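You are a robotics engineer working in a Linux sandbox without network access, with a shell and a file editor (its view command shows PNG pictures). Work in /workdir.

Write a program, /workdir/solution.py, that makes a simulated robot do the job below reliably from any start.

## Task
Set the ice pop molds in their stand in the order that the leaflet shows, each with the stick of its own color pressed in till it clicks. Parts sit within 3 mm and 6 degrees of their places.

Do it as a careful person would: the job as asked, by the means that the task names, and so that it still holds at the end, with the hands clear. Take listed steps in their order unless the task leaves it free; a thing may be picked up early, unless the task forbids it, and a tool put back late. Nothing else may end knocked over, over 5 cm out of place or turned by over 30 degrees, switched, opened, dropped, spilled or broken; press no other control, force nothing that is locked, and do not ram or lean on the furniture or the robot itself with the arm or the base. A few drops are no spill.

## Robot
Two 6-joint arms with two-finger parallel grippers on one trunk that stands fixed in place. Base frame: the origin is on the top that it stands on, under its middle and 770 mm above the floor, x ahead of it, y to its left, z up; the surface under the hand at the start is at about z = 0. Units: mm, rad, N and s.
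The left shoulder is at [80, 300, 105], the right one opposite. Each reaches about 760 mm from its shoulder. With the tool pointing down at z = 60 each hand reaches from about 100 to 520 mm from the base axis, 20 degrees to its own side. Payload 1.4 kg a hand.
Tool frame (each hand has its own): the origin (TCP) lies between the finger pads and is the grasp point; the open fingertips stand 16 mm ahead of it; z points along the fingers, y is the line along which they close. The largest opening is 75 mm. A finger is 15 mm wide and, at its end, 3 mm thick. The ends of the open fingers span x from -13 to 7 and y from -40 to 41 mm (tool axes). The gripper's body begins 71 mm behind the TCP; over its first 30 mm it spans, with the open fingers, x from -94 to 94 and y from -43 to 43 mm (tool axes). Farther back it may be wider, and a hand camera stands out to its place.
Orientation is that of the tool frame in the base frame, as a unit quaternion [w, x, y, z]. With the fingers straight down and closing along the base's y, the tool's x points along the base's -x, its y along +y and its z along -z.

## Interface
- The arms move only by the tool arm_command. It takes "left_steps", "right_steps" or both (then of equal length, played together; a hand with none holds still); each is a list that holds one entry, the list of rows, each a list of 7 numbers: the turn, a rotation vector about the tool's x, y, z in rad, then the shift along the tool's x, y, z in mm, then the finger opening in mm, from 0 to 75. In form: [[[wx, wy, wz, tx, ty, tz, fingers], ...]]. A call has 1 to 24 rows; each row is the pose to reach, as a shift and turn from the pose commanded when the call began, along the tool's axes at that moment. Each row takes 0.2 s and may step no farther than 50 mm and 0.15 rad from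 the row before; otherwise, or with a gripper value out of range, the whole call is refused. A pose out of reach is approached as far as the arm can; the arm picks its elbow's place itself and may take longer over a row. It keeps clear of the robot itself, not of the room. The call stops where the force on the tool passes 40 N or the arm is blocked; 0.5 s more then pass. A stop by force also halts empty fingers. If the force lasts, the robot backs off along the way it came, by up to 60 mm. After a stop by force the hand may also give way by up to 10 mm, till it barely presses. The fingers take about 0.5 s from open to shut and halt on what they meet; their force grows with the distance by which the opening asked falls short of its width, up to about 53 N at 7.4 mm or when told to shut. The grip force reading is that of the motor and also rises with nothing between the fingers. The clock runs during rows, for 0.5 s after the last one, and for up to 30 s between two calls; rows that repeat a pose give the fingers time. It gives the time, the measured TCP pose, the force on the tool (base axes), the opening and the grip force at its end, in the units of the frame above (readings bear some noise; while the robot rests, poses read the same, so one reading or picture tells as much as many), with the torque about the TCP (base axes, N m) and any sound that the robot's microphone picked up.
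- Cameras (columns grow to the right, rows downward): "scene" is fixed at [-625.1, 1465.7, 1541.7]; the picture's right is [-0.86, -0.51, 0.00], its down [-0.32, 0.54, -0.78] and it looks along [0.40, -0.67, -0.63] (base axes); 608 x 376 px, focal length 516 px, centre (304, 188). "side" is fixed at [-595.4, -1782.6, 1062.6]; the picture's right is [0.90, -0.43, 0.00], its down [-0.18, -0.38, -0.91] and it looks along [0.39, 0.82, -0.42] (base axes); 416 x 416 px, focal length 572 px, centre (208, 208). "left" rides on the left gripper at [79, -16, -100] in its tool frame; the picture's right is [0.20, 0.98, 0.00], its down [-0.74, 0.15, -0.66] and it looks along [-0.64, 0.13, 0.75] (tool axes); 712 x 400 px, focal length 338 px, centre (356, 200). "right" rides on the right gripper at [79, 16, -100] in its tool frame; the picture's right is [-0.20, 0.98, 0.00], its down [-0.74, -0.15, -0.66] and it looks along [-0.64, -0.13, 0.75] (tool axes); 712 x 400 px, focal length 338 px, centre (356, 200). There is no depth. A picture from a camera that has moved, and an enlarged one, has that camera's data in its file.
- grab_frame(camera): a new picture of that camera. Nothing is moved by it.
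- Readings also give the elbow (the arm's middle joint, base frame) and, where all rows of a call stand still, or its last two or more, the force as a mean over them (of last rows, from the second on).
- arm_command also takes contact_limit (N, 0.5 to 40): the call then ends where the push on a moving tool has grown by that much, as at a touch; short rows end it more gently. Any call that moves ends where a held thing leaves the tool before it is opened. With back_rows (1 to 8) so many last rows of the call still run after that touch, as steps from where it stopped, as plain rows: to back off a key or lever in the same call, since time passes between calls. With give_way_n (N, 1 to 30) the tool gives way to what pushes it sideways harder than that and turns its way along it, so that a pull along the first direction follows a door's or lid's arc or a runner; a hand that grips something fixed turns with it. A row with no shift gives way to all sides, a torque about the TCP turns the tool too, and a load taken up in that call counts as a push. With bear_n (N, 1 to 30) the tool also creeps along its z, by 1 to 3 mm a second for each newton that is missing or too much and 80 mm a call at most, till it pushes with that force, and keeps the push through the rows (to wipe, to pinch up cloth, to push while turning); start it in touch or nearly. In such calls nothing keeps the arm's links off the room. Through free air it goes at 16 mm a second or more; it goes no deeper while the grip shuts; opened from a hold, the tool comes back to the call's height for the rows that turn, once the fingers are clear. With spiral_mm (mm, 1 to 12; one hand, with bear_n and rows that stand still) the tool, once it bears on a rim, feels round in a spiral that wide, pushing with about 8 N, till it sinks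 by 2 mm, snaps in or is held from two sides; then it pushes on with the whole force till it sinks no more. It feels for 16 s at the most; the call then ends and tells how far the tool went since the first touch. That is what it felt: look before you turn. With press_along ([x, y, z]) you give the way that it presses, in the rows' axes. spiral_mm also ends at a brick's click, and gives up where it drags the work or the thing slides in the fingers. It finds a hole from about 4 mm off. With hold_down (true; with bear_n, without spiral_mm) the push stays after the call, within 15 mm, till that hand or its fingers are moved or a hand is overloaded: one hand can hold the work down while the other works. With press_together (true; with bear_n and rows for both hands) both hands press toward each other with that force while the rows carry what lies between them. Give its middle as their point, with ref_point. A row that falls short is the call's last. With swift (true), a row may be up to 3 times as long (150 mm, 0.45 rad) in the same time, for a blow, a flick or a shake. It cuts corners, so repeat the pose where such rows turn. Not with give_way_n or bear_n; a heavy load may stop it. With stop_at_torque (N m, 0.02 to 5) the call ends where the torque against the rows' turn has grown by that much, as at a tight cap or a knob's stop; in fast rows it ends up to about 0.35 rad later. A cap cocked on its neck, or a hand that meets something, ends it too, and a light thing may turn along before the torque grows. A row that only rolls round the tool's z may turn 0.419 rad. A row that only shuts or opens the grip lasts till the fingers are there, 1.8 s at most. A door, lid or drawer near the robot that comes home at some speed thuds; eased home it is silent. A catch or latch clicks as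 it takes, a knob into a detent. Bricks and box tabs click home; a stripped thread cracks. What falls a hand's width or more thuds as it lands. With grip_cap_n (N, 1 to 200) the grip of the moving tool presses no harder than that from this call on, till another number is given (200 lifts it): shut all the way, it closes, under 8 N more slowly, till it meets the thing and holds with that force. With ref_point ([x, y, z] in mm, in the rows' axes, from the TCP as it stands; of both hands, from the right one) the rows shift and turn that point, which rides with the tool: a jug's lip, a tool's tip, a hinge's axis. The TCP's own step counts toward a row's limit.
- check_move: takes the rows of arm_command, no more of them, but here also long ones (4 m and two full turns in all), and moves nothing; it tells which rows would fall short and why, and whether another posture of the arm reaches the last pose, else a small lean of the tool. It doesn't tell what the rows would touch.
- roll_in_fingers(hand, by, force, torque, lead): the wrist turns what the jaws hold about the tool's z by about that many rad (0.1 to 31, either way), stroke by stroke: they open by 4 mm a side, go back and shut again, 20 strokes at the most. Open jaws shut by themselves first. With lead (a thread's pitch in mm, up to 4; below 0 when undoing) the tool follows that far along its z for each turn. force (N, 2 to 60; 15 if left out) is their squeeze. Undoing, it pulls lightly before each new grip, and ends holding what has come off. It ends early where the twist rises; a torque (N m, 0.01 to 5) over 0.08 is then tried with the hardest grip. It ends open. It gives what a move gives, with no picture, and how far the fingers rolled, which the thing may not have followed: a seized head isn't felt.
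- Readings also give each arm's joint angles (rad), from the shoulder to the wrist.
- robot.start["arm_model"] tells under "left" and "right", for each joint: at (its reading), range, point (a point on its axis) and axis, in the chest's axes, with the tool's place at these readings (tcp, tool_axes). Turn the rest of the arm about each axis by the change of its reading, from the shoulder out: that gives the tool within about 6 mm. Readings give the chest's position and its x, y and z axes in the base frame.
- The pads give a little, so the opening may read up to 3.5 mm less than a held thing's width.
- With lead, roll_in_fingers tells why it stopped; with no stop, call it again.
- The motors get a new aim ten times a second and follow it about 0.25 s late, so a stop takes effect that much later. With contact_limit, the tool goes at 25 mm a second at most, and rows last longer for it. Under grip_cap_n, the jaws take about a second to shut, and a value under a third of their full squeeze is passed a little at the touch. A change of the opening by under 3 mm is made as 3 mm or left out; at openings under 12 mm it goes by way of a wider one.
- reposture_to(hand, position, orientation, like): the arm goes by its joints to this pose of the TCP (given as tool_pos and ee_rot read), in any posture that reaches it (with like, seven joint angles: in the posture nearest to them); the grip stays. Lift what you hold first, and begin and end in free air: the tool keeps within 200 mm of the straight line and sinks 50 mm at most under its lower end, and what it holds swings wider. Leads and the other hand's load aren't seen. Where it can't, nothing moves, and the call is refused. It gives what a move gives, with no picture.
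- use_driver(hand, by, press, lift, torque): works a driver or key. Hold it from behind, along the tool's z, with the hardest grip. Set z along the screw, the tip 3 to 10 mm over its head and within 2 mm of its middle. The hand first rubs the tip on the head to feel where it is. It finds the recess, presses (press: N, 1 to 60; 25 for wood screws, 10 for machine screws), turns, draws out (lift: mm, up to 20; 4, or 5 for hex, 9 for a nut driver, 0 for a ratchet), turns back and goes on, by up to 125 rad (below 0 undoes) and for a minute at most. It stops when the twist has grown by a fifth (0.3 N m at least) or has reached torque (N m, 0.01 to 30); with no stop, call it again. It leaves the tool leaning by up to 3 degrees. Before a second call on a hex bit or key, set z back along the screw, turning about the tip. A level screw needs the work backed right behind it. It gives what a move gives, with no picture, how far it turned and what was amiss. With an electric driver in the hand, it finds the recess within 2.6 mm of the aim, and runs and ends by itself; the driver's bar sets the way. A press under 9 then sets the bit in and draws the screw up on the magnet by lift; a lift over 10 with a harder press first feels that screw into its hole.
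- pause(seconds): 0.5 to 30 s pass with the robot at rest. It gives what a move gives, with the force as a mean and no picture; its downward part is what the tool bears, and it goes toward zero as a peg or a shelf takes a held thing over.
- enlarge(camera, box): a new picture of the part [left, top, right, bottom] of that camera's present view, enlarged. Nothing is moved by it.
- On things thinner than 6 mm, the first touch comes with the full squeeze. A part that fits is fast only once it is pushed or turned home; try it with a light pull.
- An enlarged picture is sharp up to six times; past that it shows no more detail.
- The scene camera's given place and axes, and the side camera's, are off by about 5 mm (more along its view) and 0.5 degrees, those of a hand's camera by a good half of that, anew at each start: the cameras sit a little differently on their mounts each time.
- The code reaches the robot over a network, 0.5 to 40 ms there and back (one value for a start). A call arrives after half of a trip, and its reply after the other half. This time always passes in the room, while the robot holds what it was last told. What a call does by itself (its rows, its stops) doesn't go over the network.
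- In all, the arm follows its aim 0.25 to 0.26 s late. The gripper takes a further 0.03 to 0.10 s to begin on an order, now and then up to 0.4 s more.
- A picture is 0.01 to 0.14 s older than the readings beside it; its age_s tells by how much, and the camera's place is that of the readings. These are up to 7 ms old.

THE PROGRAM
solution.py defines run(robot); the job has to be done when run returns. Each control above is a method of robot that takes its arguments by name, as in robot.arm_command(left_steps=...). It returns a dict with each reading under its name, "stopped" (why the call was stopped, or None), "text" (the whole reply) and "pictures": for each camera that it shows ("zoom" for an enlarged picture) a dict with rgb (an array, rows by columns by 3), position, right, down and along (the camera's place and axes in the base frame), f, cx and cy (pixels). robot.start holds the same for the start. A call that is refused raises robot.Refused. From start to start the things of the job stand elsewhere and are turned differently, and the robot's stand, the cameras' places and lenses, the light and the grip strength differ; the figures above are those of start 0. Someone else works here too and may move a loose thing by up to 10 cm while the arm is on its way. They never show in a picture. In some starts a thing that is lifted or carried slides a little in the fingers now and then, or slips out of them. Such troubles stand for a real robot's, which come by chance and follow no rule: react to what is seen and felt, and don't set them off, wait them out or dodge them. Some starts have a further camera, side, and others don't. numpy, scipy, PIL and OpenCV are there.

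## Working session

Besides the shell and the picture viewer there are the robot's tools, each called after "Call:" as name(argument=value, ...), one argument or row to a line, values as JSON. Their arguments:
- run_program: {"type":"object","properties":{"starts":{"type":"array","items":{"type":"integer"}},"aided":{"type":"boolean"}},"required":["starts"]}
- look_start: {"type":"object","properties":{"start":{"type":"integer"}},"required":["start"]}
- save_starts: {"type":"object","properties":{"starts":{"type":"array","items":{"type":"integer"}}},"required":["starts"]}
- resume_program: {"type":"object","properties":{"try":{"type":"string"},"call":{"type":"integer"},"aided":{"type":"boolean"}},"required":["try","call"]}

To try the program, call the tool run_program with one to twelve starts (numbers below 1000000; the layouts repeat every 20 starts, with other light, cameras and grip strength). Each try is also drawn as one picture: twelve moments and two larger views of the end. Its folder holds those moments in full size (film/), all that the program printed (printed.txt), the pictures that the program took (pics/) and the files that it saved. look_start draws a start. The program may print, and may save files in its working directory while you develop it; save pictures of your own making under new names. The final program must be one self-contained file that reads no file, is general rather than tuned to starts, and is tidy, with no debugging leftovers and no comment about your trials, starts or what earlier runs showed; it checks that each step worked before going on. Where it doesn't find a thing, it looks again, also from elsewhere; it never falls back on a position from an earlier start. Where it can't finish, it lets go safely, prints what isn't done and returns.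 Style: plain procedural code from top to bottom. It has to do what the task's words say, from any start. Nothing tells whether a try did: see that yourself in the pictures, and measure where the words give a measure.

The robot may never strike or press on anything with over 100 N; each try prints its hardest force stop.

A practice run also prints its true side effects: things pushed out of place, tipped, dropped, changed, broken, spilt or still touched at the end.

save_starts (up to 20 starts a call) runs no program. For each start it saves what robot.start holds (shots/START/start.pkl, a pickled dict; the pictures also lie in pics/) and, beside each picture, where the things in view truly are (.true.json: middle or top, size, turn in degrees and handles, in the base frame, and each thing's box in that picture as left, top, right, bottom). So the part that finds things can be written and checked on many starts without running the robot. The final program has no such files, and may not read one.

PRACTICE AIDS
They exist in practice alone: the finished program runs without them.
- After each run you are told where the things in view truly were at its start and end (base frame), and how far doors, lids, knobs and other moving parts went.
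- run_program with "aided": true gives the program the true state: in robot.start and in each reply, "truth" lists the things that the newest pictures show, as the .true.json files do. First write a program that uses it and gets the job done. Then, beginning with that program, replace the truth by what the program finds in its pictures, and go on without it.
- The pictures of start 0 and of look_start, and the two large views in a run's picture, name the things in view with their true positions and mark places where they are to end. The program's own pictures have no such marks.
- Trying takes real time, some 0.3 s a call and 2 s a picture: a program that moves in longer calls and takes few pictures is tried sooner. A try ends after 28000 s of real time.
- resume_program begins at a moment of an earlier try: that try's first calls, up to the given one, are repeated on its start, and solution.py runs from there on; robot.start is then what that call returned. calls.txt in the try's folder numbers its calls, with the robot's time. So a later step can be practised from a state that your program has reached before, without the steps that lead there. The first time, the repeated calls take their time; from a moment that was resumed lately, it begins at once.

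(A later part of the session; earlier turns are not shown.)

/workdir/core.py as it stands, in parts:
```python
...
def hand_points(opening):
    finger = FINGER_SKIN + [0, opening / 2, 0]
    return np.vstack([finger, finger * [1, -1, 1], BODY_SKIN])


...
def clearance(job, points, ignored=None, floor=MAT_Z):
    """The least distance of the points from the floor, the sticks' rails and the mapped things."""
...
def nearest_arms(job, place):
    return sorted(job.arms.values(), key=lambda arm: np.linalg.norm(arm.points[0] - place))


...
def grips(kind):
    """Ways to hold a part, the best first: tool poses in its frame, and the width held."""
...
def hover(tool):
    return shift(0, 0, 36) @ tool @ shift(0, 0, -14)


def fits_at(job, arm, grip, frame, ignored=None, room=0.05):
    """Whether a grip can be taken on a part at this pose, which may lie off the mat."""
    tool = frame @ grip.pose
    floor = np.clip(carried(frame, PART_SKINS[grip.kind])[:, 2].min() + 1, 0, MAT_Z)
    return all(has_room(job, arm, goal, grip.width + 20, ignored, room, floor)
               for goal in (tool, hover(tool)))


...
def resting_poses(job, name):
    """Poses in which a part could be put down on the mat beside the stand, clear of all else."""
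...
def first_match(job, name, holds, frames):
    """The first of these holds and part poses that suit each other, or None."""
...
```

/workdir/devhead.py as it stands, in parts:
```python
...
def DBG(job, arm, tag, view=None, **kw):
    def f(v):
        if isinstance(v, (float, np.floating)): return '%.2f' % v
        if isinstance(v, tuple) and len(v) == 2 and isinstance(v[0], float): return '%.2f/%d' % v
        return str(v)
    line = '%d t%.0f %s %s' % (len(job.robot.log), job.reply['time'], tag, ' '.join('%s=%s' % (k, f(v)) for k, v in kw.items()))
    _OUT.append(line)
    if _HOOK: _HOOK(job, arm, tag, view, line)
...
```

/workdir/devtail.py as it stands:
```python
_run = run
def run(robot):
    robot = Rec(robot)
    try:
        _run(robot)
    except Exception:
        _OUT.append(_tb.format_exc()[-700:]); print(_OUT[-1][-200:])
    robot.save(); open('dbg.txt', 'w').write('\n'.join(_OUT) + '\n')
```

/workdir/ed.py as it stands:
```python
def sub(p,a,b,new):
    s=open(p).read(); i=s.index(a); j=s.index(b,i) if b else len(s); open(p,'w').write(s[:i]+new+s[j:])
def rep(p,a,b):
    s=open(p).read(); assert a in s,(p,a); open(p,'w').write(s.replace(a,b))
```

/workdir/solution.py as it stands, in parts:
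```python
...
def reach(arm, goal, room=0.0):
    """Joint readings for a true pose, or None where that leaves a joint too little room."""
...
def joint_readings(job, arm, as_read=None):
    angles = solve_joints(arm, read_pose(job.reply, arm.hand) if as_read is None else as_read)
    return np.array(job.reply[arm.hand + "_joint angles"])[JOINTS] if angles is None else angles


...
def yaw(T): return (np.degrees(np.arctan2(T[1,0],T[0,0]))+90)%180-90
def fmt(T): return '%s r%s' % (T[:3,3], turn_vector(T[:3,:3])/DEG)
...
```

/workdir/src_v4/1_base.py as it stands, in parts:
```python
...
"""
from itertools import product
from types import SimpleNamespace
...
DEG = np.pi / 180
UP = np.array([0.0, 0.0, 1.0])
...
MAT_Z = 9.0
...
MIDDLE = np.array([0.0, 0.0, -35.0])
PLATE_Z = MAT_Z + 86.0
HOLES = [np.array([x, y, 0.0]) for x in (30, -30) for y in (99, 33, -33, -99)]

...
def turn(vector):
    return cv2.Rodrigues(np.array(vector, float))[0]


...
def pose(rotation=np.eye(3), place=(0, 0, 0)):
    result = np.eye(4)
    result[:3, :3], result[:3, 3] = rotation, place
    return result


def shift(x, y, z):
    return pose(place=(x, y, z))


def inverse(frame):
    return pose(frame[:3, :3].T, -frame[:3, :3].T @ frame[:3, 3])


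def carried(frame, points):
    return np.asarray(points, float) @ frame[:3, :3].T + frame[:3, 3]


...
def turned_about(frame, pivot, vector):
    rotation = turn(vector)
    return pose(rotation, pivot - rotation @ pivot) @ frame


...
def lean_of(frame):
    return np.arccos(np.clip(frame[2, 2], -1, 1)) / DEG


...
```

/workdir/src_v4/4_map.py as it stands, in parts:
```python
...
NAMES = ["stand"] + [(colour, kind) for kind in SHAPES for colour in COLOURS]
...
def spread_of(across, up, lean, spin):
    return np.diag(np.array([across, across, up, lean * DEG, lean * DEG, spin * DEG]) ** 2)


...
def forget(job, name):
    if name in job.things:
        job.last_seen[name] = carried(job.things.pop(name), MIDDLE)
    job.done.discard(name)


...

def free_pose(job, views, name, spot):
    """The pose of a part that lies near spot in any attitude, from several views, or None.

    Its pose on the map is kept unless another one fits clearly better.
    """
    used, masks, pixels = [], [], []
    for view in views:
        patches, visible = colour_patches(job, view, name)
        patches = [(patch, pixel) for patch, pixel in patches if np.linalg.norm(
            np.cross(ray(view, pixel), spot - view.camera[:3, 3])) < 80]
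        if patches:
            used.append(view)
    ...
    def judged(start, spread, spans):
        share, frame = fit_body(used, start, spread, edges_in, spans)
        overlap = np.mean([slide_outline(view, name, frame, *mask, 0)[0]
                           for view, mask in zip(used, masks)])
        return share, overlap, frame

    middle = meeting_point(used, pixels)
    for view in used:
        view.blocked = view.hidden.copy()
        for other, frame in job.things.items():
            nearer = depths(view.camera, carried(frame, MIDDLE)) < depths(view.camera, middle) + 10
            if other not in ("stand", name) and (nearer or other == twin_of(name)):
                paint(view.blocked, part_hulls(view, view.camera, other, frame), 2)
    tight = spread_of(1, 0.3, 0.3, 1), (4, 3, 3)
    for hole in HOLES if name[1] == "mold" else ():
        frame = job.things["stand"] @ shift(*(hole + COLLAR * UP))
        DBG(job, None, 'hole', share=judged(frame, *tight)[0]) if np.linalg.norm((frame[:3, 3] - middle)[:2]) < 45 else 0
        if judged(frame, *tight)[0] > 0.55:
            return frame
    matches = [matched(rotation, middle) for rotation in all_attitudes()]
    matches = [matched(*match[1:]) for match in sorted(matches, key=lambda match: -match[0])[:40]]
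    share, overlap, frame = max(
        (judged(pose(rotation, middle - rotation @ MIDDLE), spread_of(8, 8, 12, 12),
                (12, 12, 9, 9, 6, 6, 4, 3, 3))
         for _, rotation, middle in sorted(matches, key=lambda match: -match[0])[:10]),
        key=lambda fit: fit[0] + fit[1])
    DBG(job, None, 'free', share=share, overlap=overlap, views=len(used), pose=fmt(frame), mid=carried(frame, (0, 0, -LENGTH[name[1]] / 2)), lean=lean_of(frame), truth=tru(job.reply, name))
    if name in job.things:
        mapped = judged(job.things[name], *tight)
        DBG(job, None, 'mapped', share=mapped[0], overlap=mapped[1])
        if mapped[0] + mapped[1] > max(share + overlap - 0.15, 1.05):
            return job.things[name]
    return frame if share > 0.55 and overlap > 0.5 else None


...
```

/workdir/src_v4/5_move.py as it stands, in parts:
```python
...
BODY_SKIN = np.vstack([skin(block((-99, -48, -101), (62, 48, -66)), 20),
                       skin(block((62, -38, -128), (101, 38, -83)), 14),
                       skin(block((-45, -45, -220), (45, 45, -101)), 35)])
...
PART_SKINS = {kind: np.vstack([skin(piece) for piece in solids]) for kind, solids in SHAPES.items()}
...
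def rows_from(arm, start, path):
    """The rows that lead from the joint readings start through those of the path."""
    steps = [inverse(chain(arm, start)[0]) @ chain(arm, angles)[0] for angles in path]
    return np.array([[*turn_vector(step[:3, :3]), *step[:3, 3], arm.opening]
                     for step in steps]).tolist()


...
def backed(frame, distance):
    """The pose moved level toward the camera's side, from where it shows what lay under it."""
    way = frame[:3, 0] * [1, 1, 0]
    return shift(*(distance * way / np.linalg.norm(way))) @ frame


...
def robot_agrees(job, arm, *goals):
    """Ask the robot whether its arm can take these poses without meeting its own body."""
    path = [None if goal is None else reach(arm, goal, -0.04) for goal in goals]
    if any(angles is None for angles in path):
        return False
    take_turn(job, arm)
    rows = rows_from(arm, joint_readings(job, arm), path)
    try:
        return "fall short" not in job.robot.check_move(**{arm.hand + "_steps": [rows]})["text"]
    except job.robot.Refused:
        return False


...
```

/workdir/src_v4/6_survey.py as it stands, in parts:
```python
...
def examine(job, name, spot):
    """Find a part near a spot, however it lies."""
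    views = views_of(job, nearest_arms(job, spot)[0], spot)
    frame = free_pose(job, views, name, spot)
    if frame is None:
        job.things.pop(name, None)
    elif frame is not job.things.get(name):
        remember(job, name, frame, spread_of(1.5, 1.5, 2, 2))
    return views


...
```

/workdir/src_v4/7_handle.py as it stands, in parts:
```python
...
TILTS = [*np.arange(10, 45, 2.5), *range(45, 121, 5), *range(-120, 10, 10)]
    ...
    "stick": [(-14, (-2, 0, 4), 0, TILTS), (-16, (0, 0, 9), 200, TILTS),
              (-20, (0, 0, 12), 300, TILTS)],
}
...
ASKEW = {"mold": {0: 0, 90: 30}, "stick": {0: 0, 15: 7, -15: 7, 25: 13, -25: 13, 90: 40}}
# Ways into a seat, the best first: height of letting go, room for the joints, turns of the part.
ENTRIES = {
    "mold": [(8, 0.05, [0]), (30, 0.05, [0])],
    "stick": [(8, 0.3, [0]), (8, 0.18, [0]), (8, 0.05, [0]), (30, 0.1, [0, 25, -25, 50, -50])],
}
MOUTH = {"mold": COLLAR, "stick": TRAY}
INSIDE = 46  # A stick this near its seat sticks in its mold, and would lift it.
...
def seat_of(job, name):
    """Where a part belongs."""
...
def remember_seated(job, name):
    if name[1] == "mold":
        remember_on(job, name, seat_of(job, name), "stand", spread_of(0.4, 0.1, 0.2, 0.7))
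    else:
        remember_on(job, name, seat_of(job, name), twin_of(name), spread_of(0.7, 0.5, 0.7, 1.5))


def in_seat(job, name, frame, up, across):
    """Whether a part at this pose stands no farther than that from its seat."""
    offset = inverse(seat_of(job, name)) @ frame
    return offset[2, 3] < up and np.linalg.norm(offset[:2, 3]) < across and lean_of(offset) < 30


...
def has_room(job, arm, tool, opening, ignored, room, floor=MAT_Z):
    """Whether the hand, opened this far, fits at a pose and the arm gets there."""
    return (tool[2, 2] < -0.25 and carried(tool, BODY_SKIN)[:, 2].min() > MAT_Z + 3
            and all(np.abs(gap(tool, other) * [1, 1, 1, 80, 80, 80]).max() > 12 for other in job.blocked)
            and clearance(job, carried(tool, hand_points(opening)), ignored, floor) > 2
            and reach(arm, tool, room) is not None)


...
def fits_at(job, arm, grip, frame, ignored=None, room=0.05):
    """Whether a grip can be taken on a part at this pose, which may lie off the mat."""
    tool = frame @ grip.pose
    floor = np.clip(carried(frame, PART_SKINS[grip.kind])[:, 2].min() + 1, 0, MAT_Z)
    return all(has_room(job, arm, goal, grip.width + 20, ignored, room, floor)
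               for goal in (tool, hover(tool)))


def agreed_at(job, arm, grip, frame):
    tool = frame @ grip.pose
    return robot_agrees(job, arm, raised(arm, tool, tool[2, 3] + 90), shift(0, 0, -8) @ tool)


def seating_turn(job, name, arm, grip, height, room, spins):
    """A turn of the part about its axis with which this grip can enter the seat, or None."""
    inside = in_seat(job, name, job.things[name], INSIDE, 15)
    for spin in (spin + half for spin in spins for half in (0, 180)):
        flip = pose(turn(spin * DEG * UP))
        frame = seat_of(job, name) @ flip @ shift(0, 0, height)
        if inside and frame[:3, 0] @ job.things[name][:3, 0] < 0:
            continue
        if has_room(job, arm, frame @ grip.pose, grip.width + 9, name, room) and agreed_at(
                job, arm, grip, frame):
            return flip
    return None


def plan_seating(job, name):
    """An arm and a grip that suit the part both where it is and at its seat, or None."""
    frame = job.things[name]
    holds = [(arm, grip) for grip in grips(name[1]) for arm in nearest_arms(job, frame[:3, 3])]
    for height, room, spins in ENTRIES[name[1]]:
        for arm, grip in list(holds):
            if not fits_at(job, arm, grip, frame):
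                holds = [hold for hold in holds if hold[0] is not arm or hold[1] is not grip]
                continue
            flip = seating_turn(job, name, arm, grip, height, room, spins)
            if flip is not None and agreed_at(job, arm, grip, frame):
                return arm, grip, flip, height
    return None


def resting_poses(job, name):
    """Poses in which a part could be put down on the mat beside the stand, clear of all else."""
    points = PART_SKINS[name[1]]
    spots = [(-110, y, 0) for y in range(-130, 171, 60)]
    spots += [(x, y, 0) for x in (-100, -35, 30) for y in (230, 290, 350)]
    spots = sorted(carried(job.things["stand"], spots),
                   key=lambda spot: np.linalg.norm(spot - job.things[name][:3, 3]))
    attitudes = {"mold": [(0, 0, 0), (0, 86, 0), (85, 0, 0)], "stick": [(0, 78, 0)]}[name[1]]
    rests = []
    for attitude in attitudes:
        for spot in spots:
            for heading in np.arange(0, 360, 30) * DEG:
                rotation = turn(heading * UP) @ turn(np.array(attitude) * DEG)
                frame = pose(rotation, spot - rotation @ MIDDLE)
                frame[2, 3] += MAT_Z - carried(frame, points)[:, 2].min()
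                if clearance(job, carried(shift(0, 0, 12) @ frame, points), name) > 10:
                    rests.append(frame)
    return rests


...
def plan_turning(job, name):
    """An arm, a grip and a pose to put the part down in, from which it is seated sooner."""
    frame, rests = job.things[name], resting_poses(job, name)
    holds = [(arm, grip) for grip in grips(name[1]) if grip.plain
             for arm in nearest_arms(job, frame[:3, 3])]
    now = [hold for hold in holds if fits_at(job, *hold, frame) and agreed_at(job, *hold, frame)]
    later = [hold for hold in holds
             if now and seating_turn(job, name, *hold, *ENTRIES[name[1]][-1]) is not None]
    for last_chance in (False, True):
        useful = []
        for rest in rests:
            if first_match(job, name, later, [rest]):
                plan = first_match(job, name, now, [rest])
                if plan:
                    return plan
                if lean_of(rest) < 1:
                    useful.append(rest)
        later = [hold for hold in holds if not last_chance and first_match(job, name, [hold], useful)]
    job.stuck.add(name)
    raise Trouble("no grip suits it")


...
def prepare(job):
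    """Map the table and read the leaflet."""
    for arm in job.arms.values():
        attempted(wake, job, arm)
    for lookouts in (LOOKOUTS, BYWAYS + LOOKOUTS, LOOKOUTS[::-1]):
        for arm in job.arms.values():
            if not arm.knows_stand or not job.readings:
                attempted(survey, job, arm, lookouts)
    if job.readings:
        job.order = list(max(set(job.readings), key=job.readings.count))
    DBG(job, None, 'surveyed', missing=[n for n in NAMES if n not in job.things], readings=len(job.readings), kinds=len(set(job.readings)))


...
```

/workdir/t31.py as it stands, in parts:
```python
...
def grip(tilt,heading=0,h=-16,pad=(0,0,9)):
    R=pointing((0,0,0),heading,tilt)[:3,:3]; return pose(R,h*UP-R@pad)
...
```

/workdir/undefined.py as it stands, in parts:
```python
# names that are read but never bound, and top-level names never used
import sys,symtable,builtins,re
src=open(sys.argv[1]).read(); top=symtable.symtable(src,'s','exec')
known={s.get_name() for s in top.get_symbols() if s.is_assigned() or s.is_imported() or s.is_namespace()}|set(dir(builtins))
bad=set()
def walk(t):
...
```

```bash
cd /workdir && python3 - <<'EOF'
from ed import *
M='src/4_map.py'; V='src/5_move.py'; S='src/6_survey.py'; H='src/7_handle.py'
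rep(M,"return frame if share > 0.55 and overlap > 0.5 else None","return frame if share > 0.55 and share + overlap > 1.1 else None")
rep(V,'''    way = frame[:3, 0] * [1, 1, 0]''','''    way = (frame[:3, 0] - frame[:3, 2]) * [1, 1, 0]''')
rep(V,'''    rows = rows_from(arm, joint_readings(job, arm), path)
''','''    start = joint_readings(job, arm)
    count = int(np.abs(path[0] - start).max()) + 1
    rows = rows_from(arm, start, [*np.linspace(start, path[0], count + 1)[1:], *path[1:]])
''')
rep(H,'''              (-20, (0, 0, 12), 300, TILTS)],''','''              (-20, (0, 0, 11), 300, TILTS), (-85, (0, 0, 7), 400, range(60, 301, 10))],''')
rep(H,'''    "mold": [(8, 0.05, [0]), (30, 0.05, [0])],
    "stick": [(8, 0.3, [0]), (8, 0.18, [0]), (8, 0.05, [0]), (30, 0.1, [0, 25, -25, 50, -50])],
''','''    "mold": [(8, 0.05, [0], [0]), (30, 0.05, [0], [0])],
    "stick": [(8, 0.3, [0], [0]), (8, 0.18, [0], [0]), (8, 0.05, [0], [0]),
              (30, 0.1, [0, 25, -25, 50, -50], [0, 12, -12])],
''')
rep(H,'''# Ways into a seat, the best first: height of letting go, room for the joints, turns of the part.''',
'''# Ways into a seat, the best first: height of letting go, joint room, the part's turns and leans.''')
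rep(H,'''    return (tool[2, 2] < -0.25 and carried(tool, BODY_SKIN)[:, 2].min() > MAT_Z + 3''','''    return (tool[2, 2] < 0.1 and carried(tool, BODY_SKIN)[:, 2].min() > MAT_Z + 3''')
rep(H,'''    floor = np.clip(carried(frame, PART_SKINS[grip.kind])[:, 2].min() + 1, 0, MAT_Z)''','''    floor = np.clip(carried(frame, PART_SKINS[grip.kind])[:, 2].min(), 0, MAT_Z) - 1''')
sub(H,'def seating_turn(','def plan_seating','''def seating_turn(job, name, arm, grip, height, room, spins, leans):
    """A turn of the part about its seat's mouth with which this grip can enter, or None."""
    inside = in_seat(job, name, job.things[name], INSIDE, 15)
    for lean, spin, half in product(leans, spins, (0, 180)):
        flip = turned_about(pose(turn((spin + half) * DEG * UP)), -MOUTH[name[1]] * UP,
                            turn(spin * DEG * UP)[:, 1] * lean * DEG)
        frame = seat_of(job, name) @ flip @ shift(0, 0, height)
        if inside and frame[:3, 0] @ job.things[name][:3, 0] < 0:
            continue
        if has_room(job, arm, frame @ grip.pose, grip.width + 9, name, room) and agreed_at(
                job, arm, grip, frame):
            return flip
    return None


''')
rep(H,'''    for height, room, spins in ENTRIES[name[1]]:''','''    for entry in ENTRIES[name[1]]:''')
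rep(H,'''            flip = seating_turn(job, name, arm, grip, height, room, spins)''','''            flip = seating_turn(job, name, arm, grip, *entry)''')
rep(H,'''                return arm, grip, flip, height''','''                return arm, grip, flip, entry[0]''')
rep(H,'"stick": [(0, 78, 0)]}','"stick": [(0, 107, 0)]}')
rep(H,'''    if job.readings:
        job.order''','''    for (name, one), (other, another) in combinations(list(job.rails.items()), 2):
        across, along, _ = carried(inverse(one), another[:3, 3])
        if abs(across) < 10 and 90 < abs(along) < 170:
            job.rails[name, other] = one @ shift(0, along / 2, 0)
    if job.readings:
        job.order''')
rep('src/1_base.py','from itertools import product','from itertools import combinations, product')
EOF
./mk.sh; cat > t32.py <<'EOF'
import pickle,time,sys
import solution as S
from solution import *
N=[0]
def ag(job,arm,*goals):
    N[0]+=1; return all(g is not None and (q:=reach(arm,g,-0.04)) is not None and q[2]<2.35 for g in goals)
S.robot_agrees=ag
def solve(job,name):
    t=time.time(); N[0]=0; o=[]
    for step in range(4):
        p=plan_seating(job,name)
        if p: o.append('SEAT %s tilt%.0f c%.0f h%d lean%.0f spin%.0f'%(p[0].hand[0],180-lean_of(p[1].pose),p[1].cost,p[3],lean_of(p[2]),yaw(p[2]))); break
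        try: arm,grip,target=plan_turning(job,name)
        except Trouble: o.append('STUCK'); break
        o.append('%s tilt%.0f c%.0f ->%s lean%.0f'%(arm.hand[0],180-lean_of(grip.pose),grip.cost,np.round(carried(target,MIDDLE)[:2]),lean_of(target))); job.things[name]=target
    return ' | '.join(o)+' %.0fs %d'%(time.time()-t,N[0])
if __name__=='__main__':
  for f,names in (('jobA.pkl',[('orange','mold'),('yellow','stick'),('purple','stick')]),('jobB.pkl',[('blue','stick')])):
    for name in names:
        job=pickle.load(open(f,'rb')); print(name,fmt(job.things[name]),solve(job,name),flush=True)
EOF
export OMP_NUM_THREADS=1 OPENBLAS_NUM_THREADS=1; python3 t32.py
```

```text
('orange', 'mold') [350.6 335.7  22.6] r[-59.2  80.1  78.6] STUCK 2s 0
('yellow', 'stick') [ 349.6 -280.9   18.9] r[114.   -3.2  -1.8] STUCK 53s 574Traceback (most recent call last):
  File "/workdir/t32.py", line 20, in <module>
    job=pickle.load(open(f,'rb')); print(name,fmt(job.things[name]),solve(job,name),flush=True)
                                                  ~~~~~~~~~~^^^^^^
KeyError: ('purple', 'stick')
```

```bash
cd /workdir && cat > t33.py <<'EOF'
from t32 import *
job=pickle.load(open(sys.argv[1],'rb')); name=tuple(sys.argv[2:4]); f=job.things[name]
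print(np.round(f,2), 'lowest',carried(f,PART_SKINS[name[1]])[:,2].min())
for n,g in job.things.items():
    if n!=name and np.linalg.norm(g[:2,3]-f[:2,3])<130: print(n,fmt(g))
for arm in nearest_arms(job,f[:3,3])[:1]:
  k=0
  for g in grips(name[1]):
    tool=f@g.pose
    if g.plain and tool[2,2]<-0.85 and reach(arm,tool,0.05) is not None:
        pts=carried(tool,hand_points(g.width+20)); k+=1
        if k<12: print('%.0f tilt%.0f w%.0f low%.1f clear%.1f own-ignored%.1f'%(g.cost,180-lean_of(g.pose),g.width,pts[:,2].min(),clearance(job,pts,None,-50),clearance(job,pts,name,-50)), reach(arm,hover(tool),0.05) is not None, fits_at(job,arm,g,f))
EOF
python3 t33.py jobA.pkl orange mold; python3 t33.py jobA.pkl yellow stick; grep -E "^6(2[3-9]|3|4[0-5])" runs/035_start10/dbg.txt | cut -c1-230
```

```text
[[ -0.2  -1.    0.  350.6]
 [  0.    0.    1.  335.7]
 [ -1.    0.2   0.   22.6]
 [  0.    0.    0.    1. ]] lowest 4.294021689195919
50 tilt70 w49 low5.0 clear10.0 own-ignored55.0 False False
60 tilt80 w49 low5.4 clear10.0 own-ignored55.4 False False
70 tilt90 w49 low5.9 clear10.0 own-ignored55.9 False False
80 tilt100 w49 low4.6 clear10.0 own-ignored54.6 False False
90 tilt110 w49 low3.6 clear10.0 own-ignored34.5 False False
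105 tilt70 w49 low3.7 clear10.0 own-ignored53.7 False False
110 tilt80 w49 low4.8 clear10.0 own-ignored54.8 False False
115 tilt90 w49 low6.0 clear10.0 own-ignored56.0 False False
120 tilt100 w49 low5.3 clear10.0 own-ignored55.3 False False
125 tilt110 w49 low4.9 clear10.0 own-ignored46.9 False False
250 tilt70 w49 low9.1 clear10.0 own-ignored59.1 False False
[[   1.    -0.    -0.1  349.6]
 [  -0.1   -0.4   -0.9 -280.9]
 [   0.     0.9   -0.4   18.9]
 [   0.     0.     0.     1. ]] lowest 10.102298693771528
('pink', 'stick') [ 233.3 -285.1  119. ] r[-0.5 -0.7 -0.3]
('orange', 'stick') [ 387.  -284.9  118.8] r[-0.4 -1.  -0.7]
110 tilt90 w12 low13.5 clear0.0 own-ignored0.0 True False
120 tilt100 w12 low13.5 clear0.0 own-ignored0.0 True False
130 tilt110 w12 low13.9 clear0.0 own-ignored0.0 True False
140 tilt120 w12 low13.3 clear0.0 own-ignored0.0 True False
155 tilt90 w12 low11.4 clear0.0 own-ignored0.0 True False
160 tilt100 w12 low12.3 clear0.0 own-ignored0.0 True False
165 tilt110 w12 low13.6 clear0.0 own-ignored0.0 True False
170 tilt120 w12 low13.8 clear0.0 own-ignored0.0 True False
310 tilt90 w12 low18.0 clear0.0 own-ignored0.0 True False
320 tilt100 w12 low18.7 clear0.0 own-ignored0.0 True False
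330 tilt110 w12 low19.6 clear0.0 own-ignored0.0 True False
623 t337 !! turning orange mold hand=left tilt=80.00 cost=60 target=[351.9 334.8  24.2] r[-66.3  66.3  71.1] tool=[351.9 329.1  30.9] r[ 124.2 -124.2    6.5]
625 t357 check seen=1.00/93 err=[-3.2 -0.6  0.7] TRUE ([316.0, 299.0, 21.0], -90.0, 86, [4.0, 39.0])
627 t359 check seen=1.00/128 err=[-3.2 -0.6  0.7] TRUE ([316.0, 299.0, 21.0], -90.0, 86, [4.0, 39.0])
639 t378 close spot=[352.7 299.6  25. ]
642 t382 close spot=[352.7 299.6  25. ]
645 t385 close spot=[352.7 299.6  25. ]
645 t385 free share=0.62 overlap=0.64 views=3 pose=[350.5 335.7  22.3] r[-58.5  81.   81.2] mid=[349.4 291.7  21.4] lean=88.83 truth=([354.0, 293.0, 21.0], -1.0, 86, [4.0, 39.0])
645 t385 !! seat_part (('orange', 'mold'),): no grip suits it stop=None truth=([354.0, 293.0, 21.0], -1.0, 86, [4.0, 39.0])
```

```bash
cd /workdir && cat > t34.py <<'EOF'
from t32 import *
job=pickle.load(open(sys.argv[1],'rb')); name=tuple(sys.argv[2:4]); frame=job.things[name]
if name[1]=='stick':
    for n in list(job.things):
        if n!=name and n!='stand' and n not in job.done: del job.things[n]
rests=resting_poses(job,name); print(len(rests),{tuple(np.round(carried(r,MIDDLE)[:2])) for r in rests})
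holds=[(arm,grip) for grip in grips(name[1]) if grip.plain for arm in nearest_arms(job,frame[:3,3])]
d=lambda h:'%s%.0f/%.0f/%.0f'%(h[0].hand[0],180-lean_of(h[1].pose),yaw(h[1].pose),h[1].cost)
now=[h for h in holds if fits_at(job,*h,frame) and agreed_at(job,*h,frame)]; print('now',[d(h) for h in now])
later=[h for h in holds if 180-lean_of(h[1].pose)>65 and seating_turn(job,name,*h,*ENTRIES[name[1]][-1]) is not None]; print('later',[d(h) for h in later])
A=[i for i,r in enumerate(rests) if first_match(job,name,later,[r])]; print('later rests',A)
B=[i for i,r in enumerate(rests) if first_match(job,name,now,[r])]; print('now rests',B)
EOF
export OMP_NUM_THREADS=1 OPENBLAS_NUM_THREADS=1; python3 t34.py jobA.pkl yellow stick > /tmp/a.txt & python3 t34.py jobB.pkl blue stick; wait; cat /tmp/a.txt
```

```text
162 {(np.float64(211.0), np.float64(-121.0)), (np.float64(211.0), np.float64(-1.0)), (np.float64(211.0), np.float64(59.0)), (np.float64(287.0), np.float64(239.0)), (np.float64(222.0), np.float64(239.0)), (np.float64(352.0), np.float64(299.0)), (np.float64(211.0), np.float64(-61.0)), (np.float64(211.0), np.float64(119.0)), (np.float64(287.0), np.float64(299.0)), (np.float64(222.0), np.float64(299.0)), (np.float64(352.0), np.float64(359.0)), (np.float64(287.0), np.float64(359.0)), (np.float64(222.0), np.float64(359.0)), (np.float64(211.0), np.float64(179.0)), (np.float64(352.0), np.float64(239.0))}
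now ['r100/90/520', 'r110/90/530', 'r110/-90/670', 'r100/-90/680', 'r90/-90/690', 'r80/90/700']
later ['r70/0/50', 'l70/0/50', 'r70/0/50', 'l70/0/50', 'r80/0/60', 'l80/0/60', 'r80/0/60', 'l80/0/60', 'r70/90/90', 'r70/-90/90', 'l70/0/105', 'l70/0/105', 'r70/0/250', 'l70/0/250', 'r70/0/250', 'l70/0/250', 'r80/0/260', 'l80/0/260', 'r80/0/260', 'l80/0/260', 'r90/0/270', 'l90/0/270', 'r90/0/270', 'l90/0/270', 'r70/90/290', 'r70/-90/290', 'l70/0/305', 'l70/0/305', 'r70/0/350', 'l70/0/350', 'r70/0/350', 'l70/0/350', 'r80/0/360', 'l80/0/360', 'r80/0/360', 'l80/0/360', 'r70/90/390', 'r70/-90/390', 'l70/0/405', 'l70/0/405']
later rests [11, 39, 45, 48, 50, 57, 58, 68, 69, 80, 93, 94, 105, 116, 124, 129, 130, 134, 135, 141, 142, 147, 148, 153, 160, 161]
now rests []Traceback (most recent call last):
  File "/workdir/t34.py", line 2, in <module>
    job=pickle.load(open(sys.argv[1],'rb')); name=tuple(sys.argv[2:4]); frame=job.things[name]
                                                                              ~~~~~~~~~~^^^^^^
KeyError: ('blue', 'stick')
```

```bash
cd /workdir && python3 - <<'EOF'
from ed import *
M='src/4_map.py'; V='src/5_move.py'; S='src/6_survey.py'; H='src/7_handle.py'
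rep('src/1_base.py','''PLATE_Z = MAT_Z + 86.0
''','''# The turns, in degrees, in which a part comes to rest on a flat top.
RESTING = {"mold": [(0, 0, 0), (0, 86, 0), (85, 0, 0), (0, 180, 0)],
           "stick": [(0, 107, 0), (114, 0, 0)]}
PLATE_Z = MAT_Z + 86.0
''')
rep(M,'''def free_pose(job, views, name, spot):''','''def levelled(kind, frame):
    """The nearest pose in which a part could rest on a flat top."""
    ups = [frame[:3, :3] @ (turn(np.array(attitude) * DEG)[2] * [side, side, 1])
           for attitude in RESTING[kind] for side in (1, -1)]
    up = max(ups, key=lambda way: way[2])
    return turned_about(frame, carried(frame, MIDDLE), np.cross(up, UP))


def free_pose(job, views, name, spot):''')
rep(M,'''    Its pose on the map is kept unless another one fits clearly better.''','''    A pose in a hole, at rest or on the map is preferred unless another fits clearly better.''')
rep(M,'''    tight = spread_of(1, 0.3, 0.3, 1), (4, 3, 3)
''','')
rep(M,'''        DBG(job, None, 'hole', share=judged(frame, *tight)[0]) if np.linalg.norm((frame[:3, 3] - middle)[:2]) < 45 else 0
        if judged(frame, *tight)[0] > 0.55:''','''        DBG(job, None, 'hole', share=judged(frame, spread_of(1, 0.3, 0.3, 1), (4, 3, 3))[0]) if np.linalg.norm((frame[:3, 3] - middle)[:2]) < 45 else 0
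        if judged(frame, spread_of(1, 0.3, 0.3, 1), (4, 3, 3))[0] > 0.55:''')
sub(M,'''    if name in job.things:
        mapped =''','''    return frame if share''','''    for start in [levelled(name[1], frame)] + [job.things[name]] * (name in job.things) if 0 else filter(lambda f: f is not None, (levelled(name[1], frame), job.things.get(name))):
        pass
''')
sub(M,'''    for start in [levelled''','''    return frame if share''','''    for start in (levelled(name[1], frame), job.things.get(name)):
        if start is not None:
            rival = judged(start, spread_of(3, 1.5, 0.3, 4), (8, 6, 4, 3, 3))
            DBG(job, None, 'rival', share=rival[0], overlap=rival[1], lean=lean_of(rival[2]))
            if rival[0] + rival[1] > share + overlap - 0.1:
                share, overlap, frame = rival
''')
rep(S,'''    elif frame is not job.things.get(name):
''','''    else:
''')
rep(H,'''    attitudes = {"mold": [(0, 0, 0), (0, 86, 0), (85, 0, 0)], "stick": [(0, 107, 0)]}[name[1]]
''','')
rep(H,"    for attitude in attitudes:","    for attitude in RESTING[name[1]][:3]:")
rep(H,"(30, 0.1, [0, 25, -25, 50, -50], [0, 12, -12])","(30, 0.1, [0, 30, -30, 60, -60, 90], [0, 12, -12])")
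sub(H,'''    for last_chance in (False, True):''','''    job.stuck.add(name)''','''    for moves_left in (2, 1, 0):
        useful = []
        for rest in rests if later else ():
            if first_match(job, name, later, [rest]):
                plan = first_match(job, name, now, [rest])
                if plan:
                    return plan
                useful.append(rest)
        useful = useful[::len(useful) // 12 + 1] if moves_left else []
        later = [hold for hold in holds if first_match(job, name, [hold], useful)]
''')
EOF
./mk.sh; cat > t35.py <<'EOF'
# random fallen poses, planned offline at the end of the job (all else seated) 
from t32 import *
kind,seed,count=sys.argv[1],int(sys.argv[2]),int(sys.argv[3]); rng=np.random.default_rng(seed)
base=pickle.load(open('jobB.pkl','rb')); st=base.things['stand']
for (name, one), (other, another) in combinations(list(base.rails.items()), 2):
    across, along, _ = carried(inverse(one), another[:3, 3])
    if abs(across) < 10 and 90 < abs(along) < 170: base.rails[name, other] = one @ shift(0, along / 2, 0)
for k in range(count):
    job=pickle.loads(pickle.dumps(base)); name=(job.order[rng.integers(8)],kind)
    for n in NAMES[1:]: job.things.pop(n,None)
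    for n in NAMES[1:]:
        if n!=name and (kind=='stick' or n[1]=='mold'): remember_seated(job,n)
    while True:
        att=RESTING[kind][rng.choice([0,0,0,1] if kind=='stick' else [1,1,1,2,3])]
        R=turn(rng.uniform(0,6.28)*UP)@turn(np.array(att)*DEG)
        spot=np.array([rng.uniform(150,420),rng.uniform(-400,120) if kind=='stick' else rng.uniform(-120,400),0])
        f=pose(R,spot-R@MIDDLE); f[2,3]+=(MAT_Z if spot[0]>180 else 0)-carried(f,PART_SKINS[kind])[:,2].min()
        if clearance(job,carried(f,PART_SKINS[kind]),name,-50)>0.5: break
    job.things[name]=f
    print(name[0],np.round(spot[:2]),att,'hd%.0f'%(np.arctan2(R[1,2],R[0,2])/DEG),solve(job,name),flush=True)
EOF
export OMP_NUM_THREADS=1 OPENBLAS_NUM_THREADS=1; timeout 560 python3 t35.py stick 1 16 > /tmp/a.txt & timeout 560 python3 t35.py mold 1 16; wait; cat /tmp/a.txt
```

```text
green [189. 373.] (0, 86, 0) hd-18 SEAT l tilt60 c240 h8 lean0 spin0 0s 2
orange [410. 257.] (0, 86, 0) hd-7 l tilt90 c70 ->[353. 242.] lean86 | SEAT l tilt60 c40 h30 lean0 spin0 21s 493
green [193. 384.] (0, 86, 0) hd100 SEAT l tilt60 c240 h8 lean0 spin0 0s 2
teal [318. 284.] (0, 86, 0) hd42 l tilt70 c50 ->[354. 302.] lean0 | SEAT l tilt20 c0 h8 lean0 spin0 8s 235
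teal [161. 155.] (0, 86, 0) hd-30 STUCK 1s 10
teal [323. 323.] (0, 180, 0) hd22 l tilt130 c540 ->[354. 362.] lean85 | SEAT l tilt65 c75 h8 lean0 spin0 43s 780
green [202. -78.] (0, 180, 0) hd-71 STUCK 298s 6800
orange [324. 254.] (85, 0, 0) hd-87 l tilt90 c100 ->[353. 242.] lean85 | SEAT l tilt65 c75 h30 lean0 spin0 38s 741
yellow [208. 212.] (0, 86, 0) hd101 STUCK 2s 44
green [189.  93.] (0, 107, 0) hd-18 l tilt100 c480 ->[289. 243.] lean107 | SEAT l tilt90 c270 h30 lean12 spin0 57s 486
orange [181. -76.] (0, 107, 0) hd-174 SEAT l tilt70 c250 h8 lean0 spin0 0s 4
pink [ 274. -368.] (114, 0, 0) hd100 r tilt80 c700 ->[213. 183.] lean114 | SEAT r tilt70 c345 h30 lean12 spin0 66s 905
green [ 191. -149.] (0, 107, 0) hd-13 l tilt150 c590 ->[213. 123.] lean107 | SEAT l tilt80 c260 h30 lean0 spin0 51s 413
yellow [216.  -0.] (0, 107, 0) hd-122 STUCK 2s 2
pink [167.  29.] (0, 107, 0) hd-61 r tilt70 c670 ->[213. 183.] lean107 | SEAT r tilt70 c305 h30 lean12 spin-30 50s 646
green [ 152. -264.] (0, 107, 0) hd143 l tilt70 c305 ->[212. -57.] lean107 | SEAT r tilt90 c270 h30 lean12 spin-90 53s 422
orange [203. 118.] (114, 0, 0) hd106 l tilt100 c680 ->[213. 183.] lean114 | SEAT l tilt75 c95 h30 lean0 spin-90 81s 539
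red [ 170. -266.] (0, 107, 0) hd92 SEAT l tilt70 c305 h30 lean0 spin90 2s 6
pink [ 171. -146.] (114, 0, 0) hd90 r tilt90 c110 ->[ 212. -117.] lean114 | SEAT r tilt70 c390 h8 lean0 spin0 71s 875
blue [184. -19.] (0, 107, 0) hd-55 l tilt130 c510 ->[213. 183.] lean107 | SEAT l tilt70 c250 h8 lean0 spin0 47s 502
blue [417.  -6.] (0, 107, 0) hd72 STUCK 2s 0
pink [ 155. -143.] (0, 107, 0) hd-179 SEAT l tilt70 c350 h8 lean0 spin0 1s 4
teal [ 155. -242.] (0, 107, 0) hd-34 l tilt140 c520 ->[289. 363.] lean107 | SEAT l tilt70 c250 h30 lean0 spin90 73s 840
orange [ 271. -207.] (114, 0, 0) hd-80 STUCK 1s 0
```

```bash
cd /workdir && python3 - <<'EOF'
import cv2,numpy as np,glob
a=cv2.imread('shots/0/pics/000_scene.png') if glob.glob('shots/0/pics/000_scene.png') else None
print(glob.glob('shots/0/pics/*')[:12])
b=cv2.imread('shots/0/pics/000_side.png')
a=cv2.resize(a[60:260,150:400],None,fx=3,fy=3,interpolation=cv2.INTER_CUBIC); b=cv2.resize(b[100:300,80:330],None,fx=3,fy=3,interpolation=cv2.INTER_CUBIC)
cv2.imwrite('v/a.png',np.hstack([a,b]))
EOF
```

```text
['shots/0/pics/000_scene.png', 'shots/0/pics/000_left.json', 'shots/0/pics/000_left.png', 'shots/0/pics/000_side.true.json', 'shots/0/pics/000_scene.json', 'shots/0/pics/000_scene.true.json', 'shots/0/pics/000_right.true.json', 'shots/0/pics/000_right.png', 'shots/0/pics/000_left.true.json', 'shots/0/pics/000_side.json', 'shots/0/pics/000_right.json', 'shots/0/pics/000_side.png']
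```

View /workdir/v/a.png

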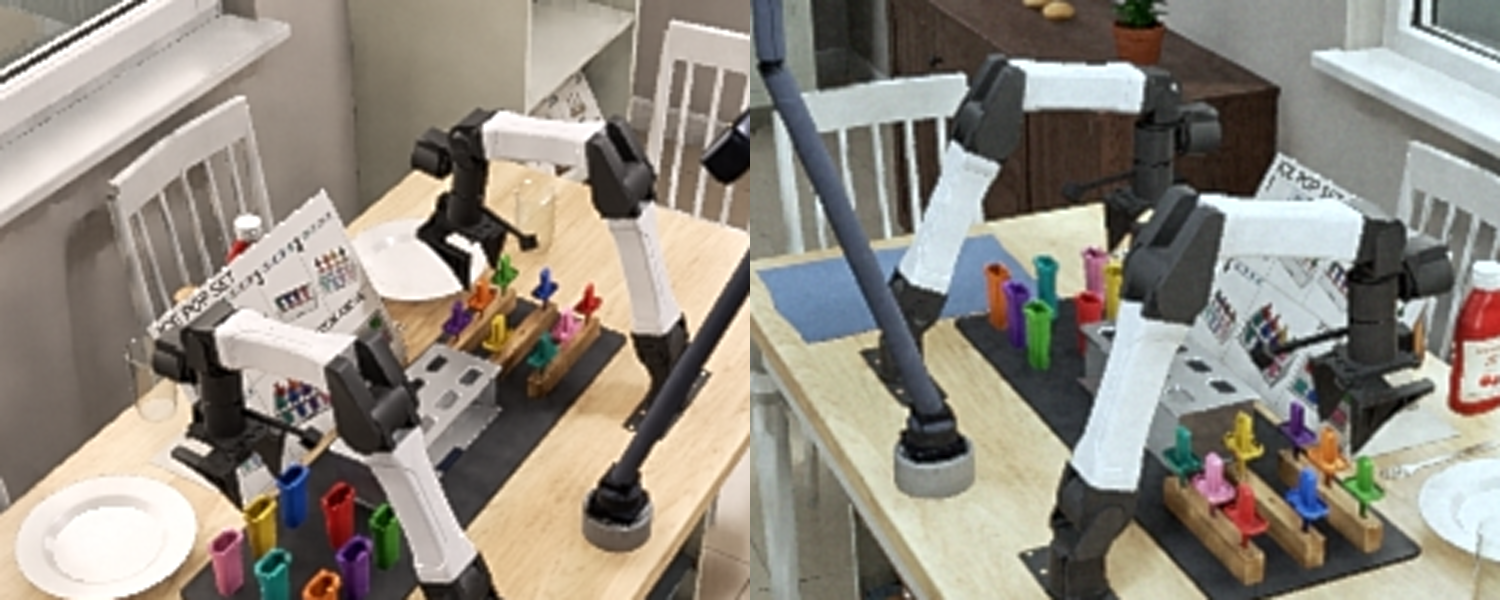

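```bash
cd /workdir && ls && wc -l src/*.py && cat mk.sh && cat mkdrop.sh
```

```text
build.sh
calib.py
calib2.py
calib3.py
calls.py
colstat.py
core.py
dbg.py
dbgsp.py
devhead.py
devtail.py
drop.py
e1.py
ed.py
exp1.py
exp_head.py
fing.py
fing2.py
fit_006_start1.pkl
fit_006_start6.pkl
fit_all.pkl
freeze.py
gen_poses.py
h1.pkl
harvest.py
jl.py
job8.pkl
jobA.pkl
jobB.pkl
job_start4.pkl
job_start6.pkl
kin.py
lib_motion.py
mk.sh
mkdrop.sh
mont.py
pics
post1.py
post2.py
post3.py
post4.py
post5.py
post6.py
post7.py
post8.py
post9.py
r24.pkl
rep.py
runs
shots
solution.py
src
src_v1
src_v2
src_v3
src_v4
src_v4pre
start0
stat1.py
stat2.py
stat3.py
stat4.py
summ.sh
t1.py
t10.py
t11.py
t12.py
t13.py
t14.py
t15.py
t16.py
t17.py
t18.py
t19.py
t2.py
t20.py
t21.py
t22.py
t23.py
t24.py
t25.py
t26.py
t27.py
t28.py
t29.py
t3.py
t30.py
t31.py
t32.py
t33.py
t34.py
t35.py
t4.py
t5.py
undefined.py
v
vis0.py
  137 src/1_base.py
  134 src/2_arm.py
  285 src/3_see.py
  365 src/4_map.py
  228 src/5_move.py
  177 src/6_survey.py
  531 src/7_handle.py
 1857 total
#!/bin/bash
cd /workdir; ./build.sh; cat core.py devhead.py devtail.py > solution.py; python3 -c "import solution" && python3 undefined.py solution.py
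#!/bin/bash
cd /workdir; ./mk.sh; python3 -c "
open('solution.py','a').write(open('drop.py').read() % dict(p=$1,kinds='$2',seed=${3:-0}))"; python3 -c "import solution"
```

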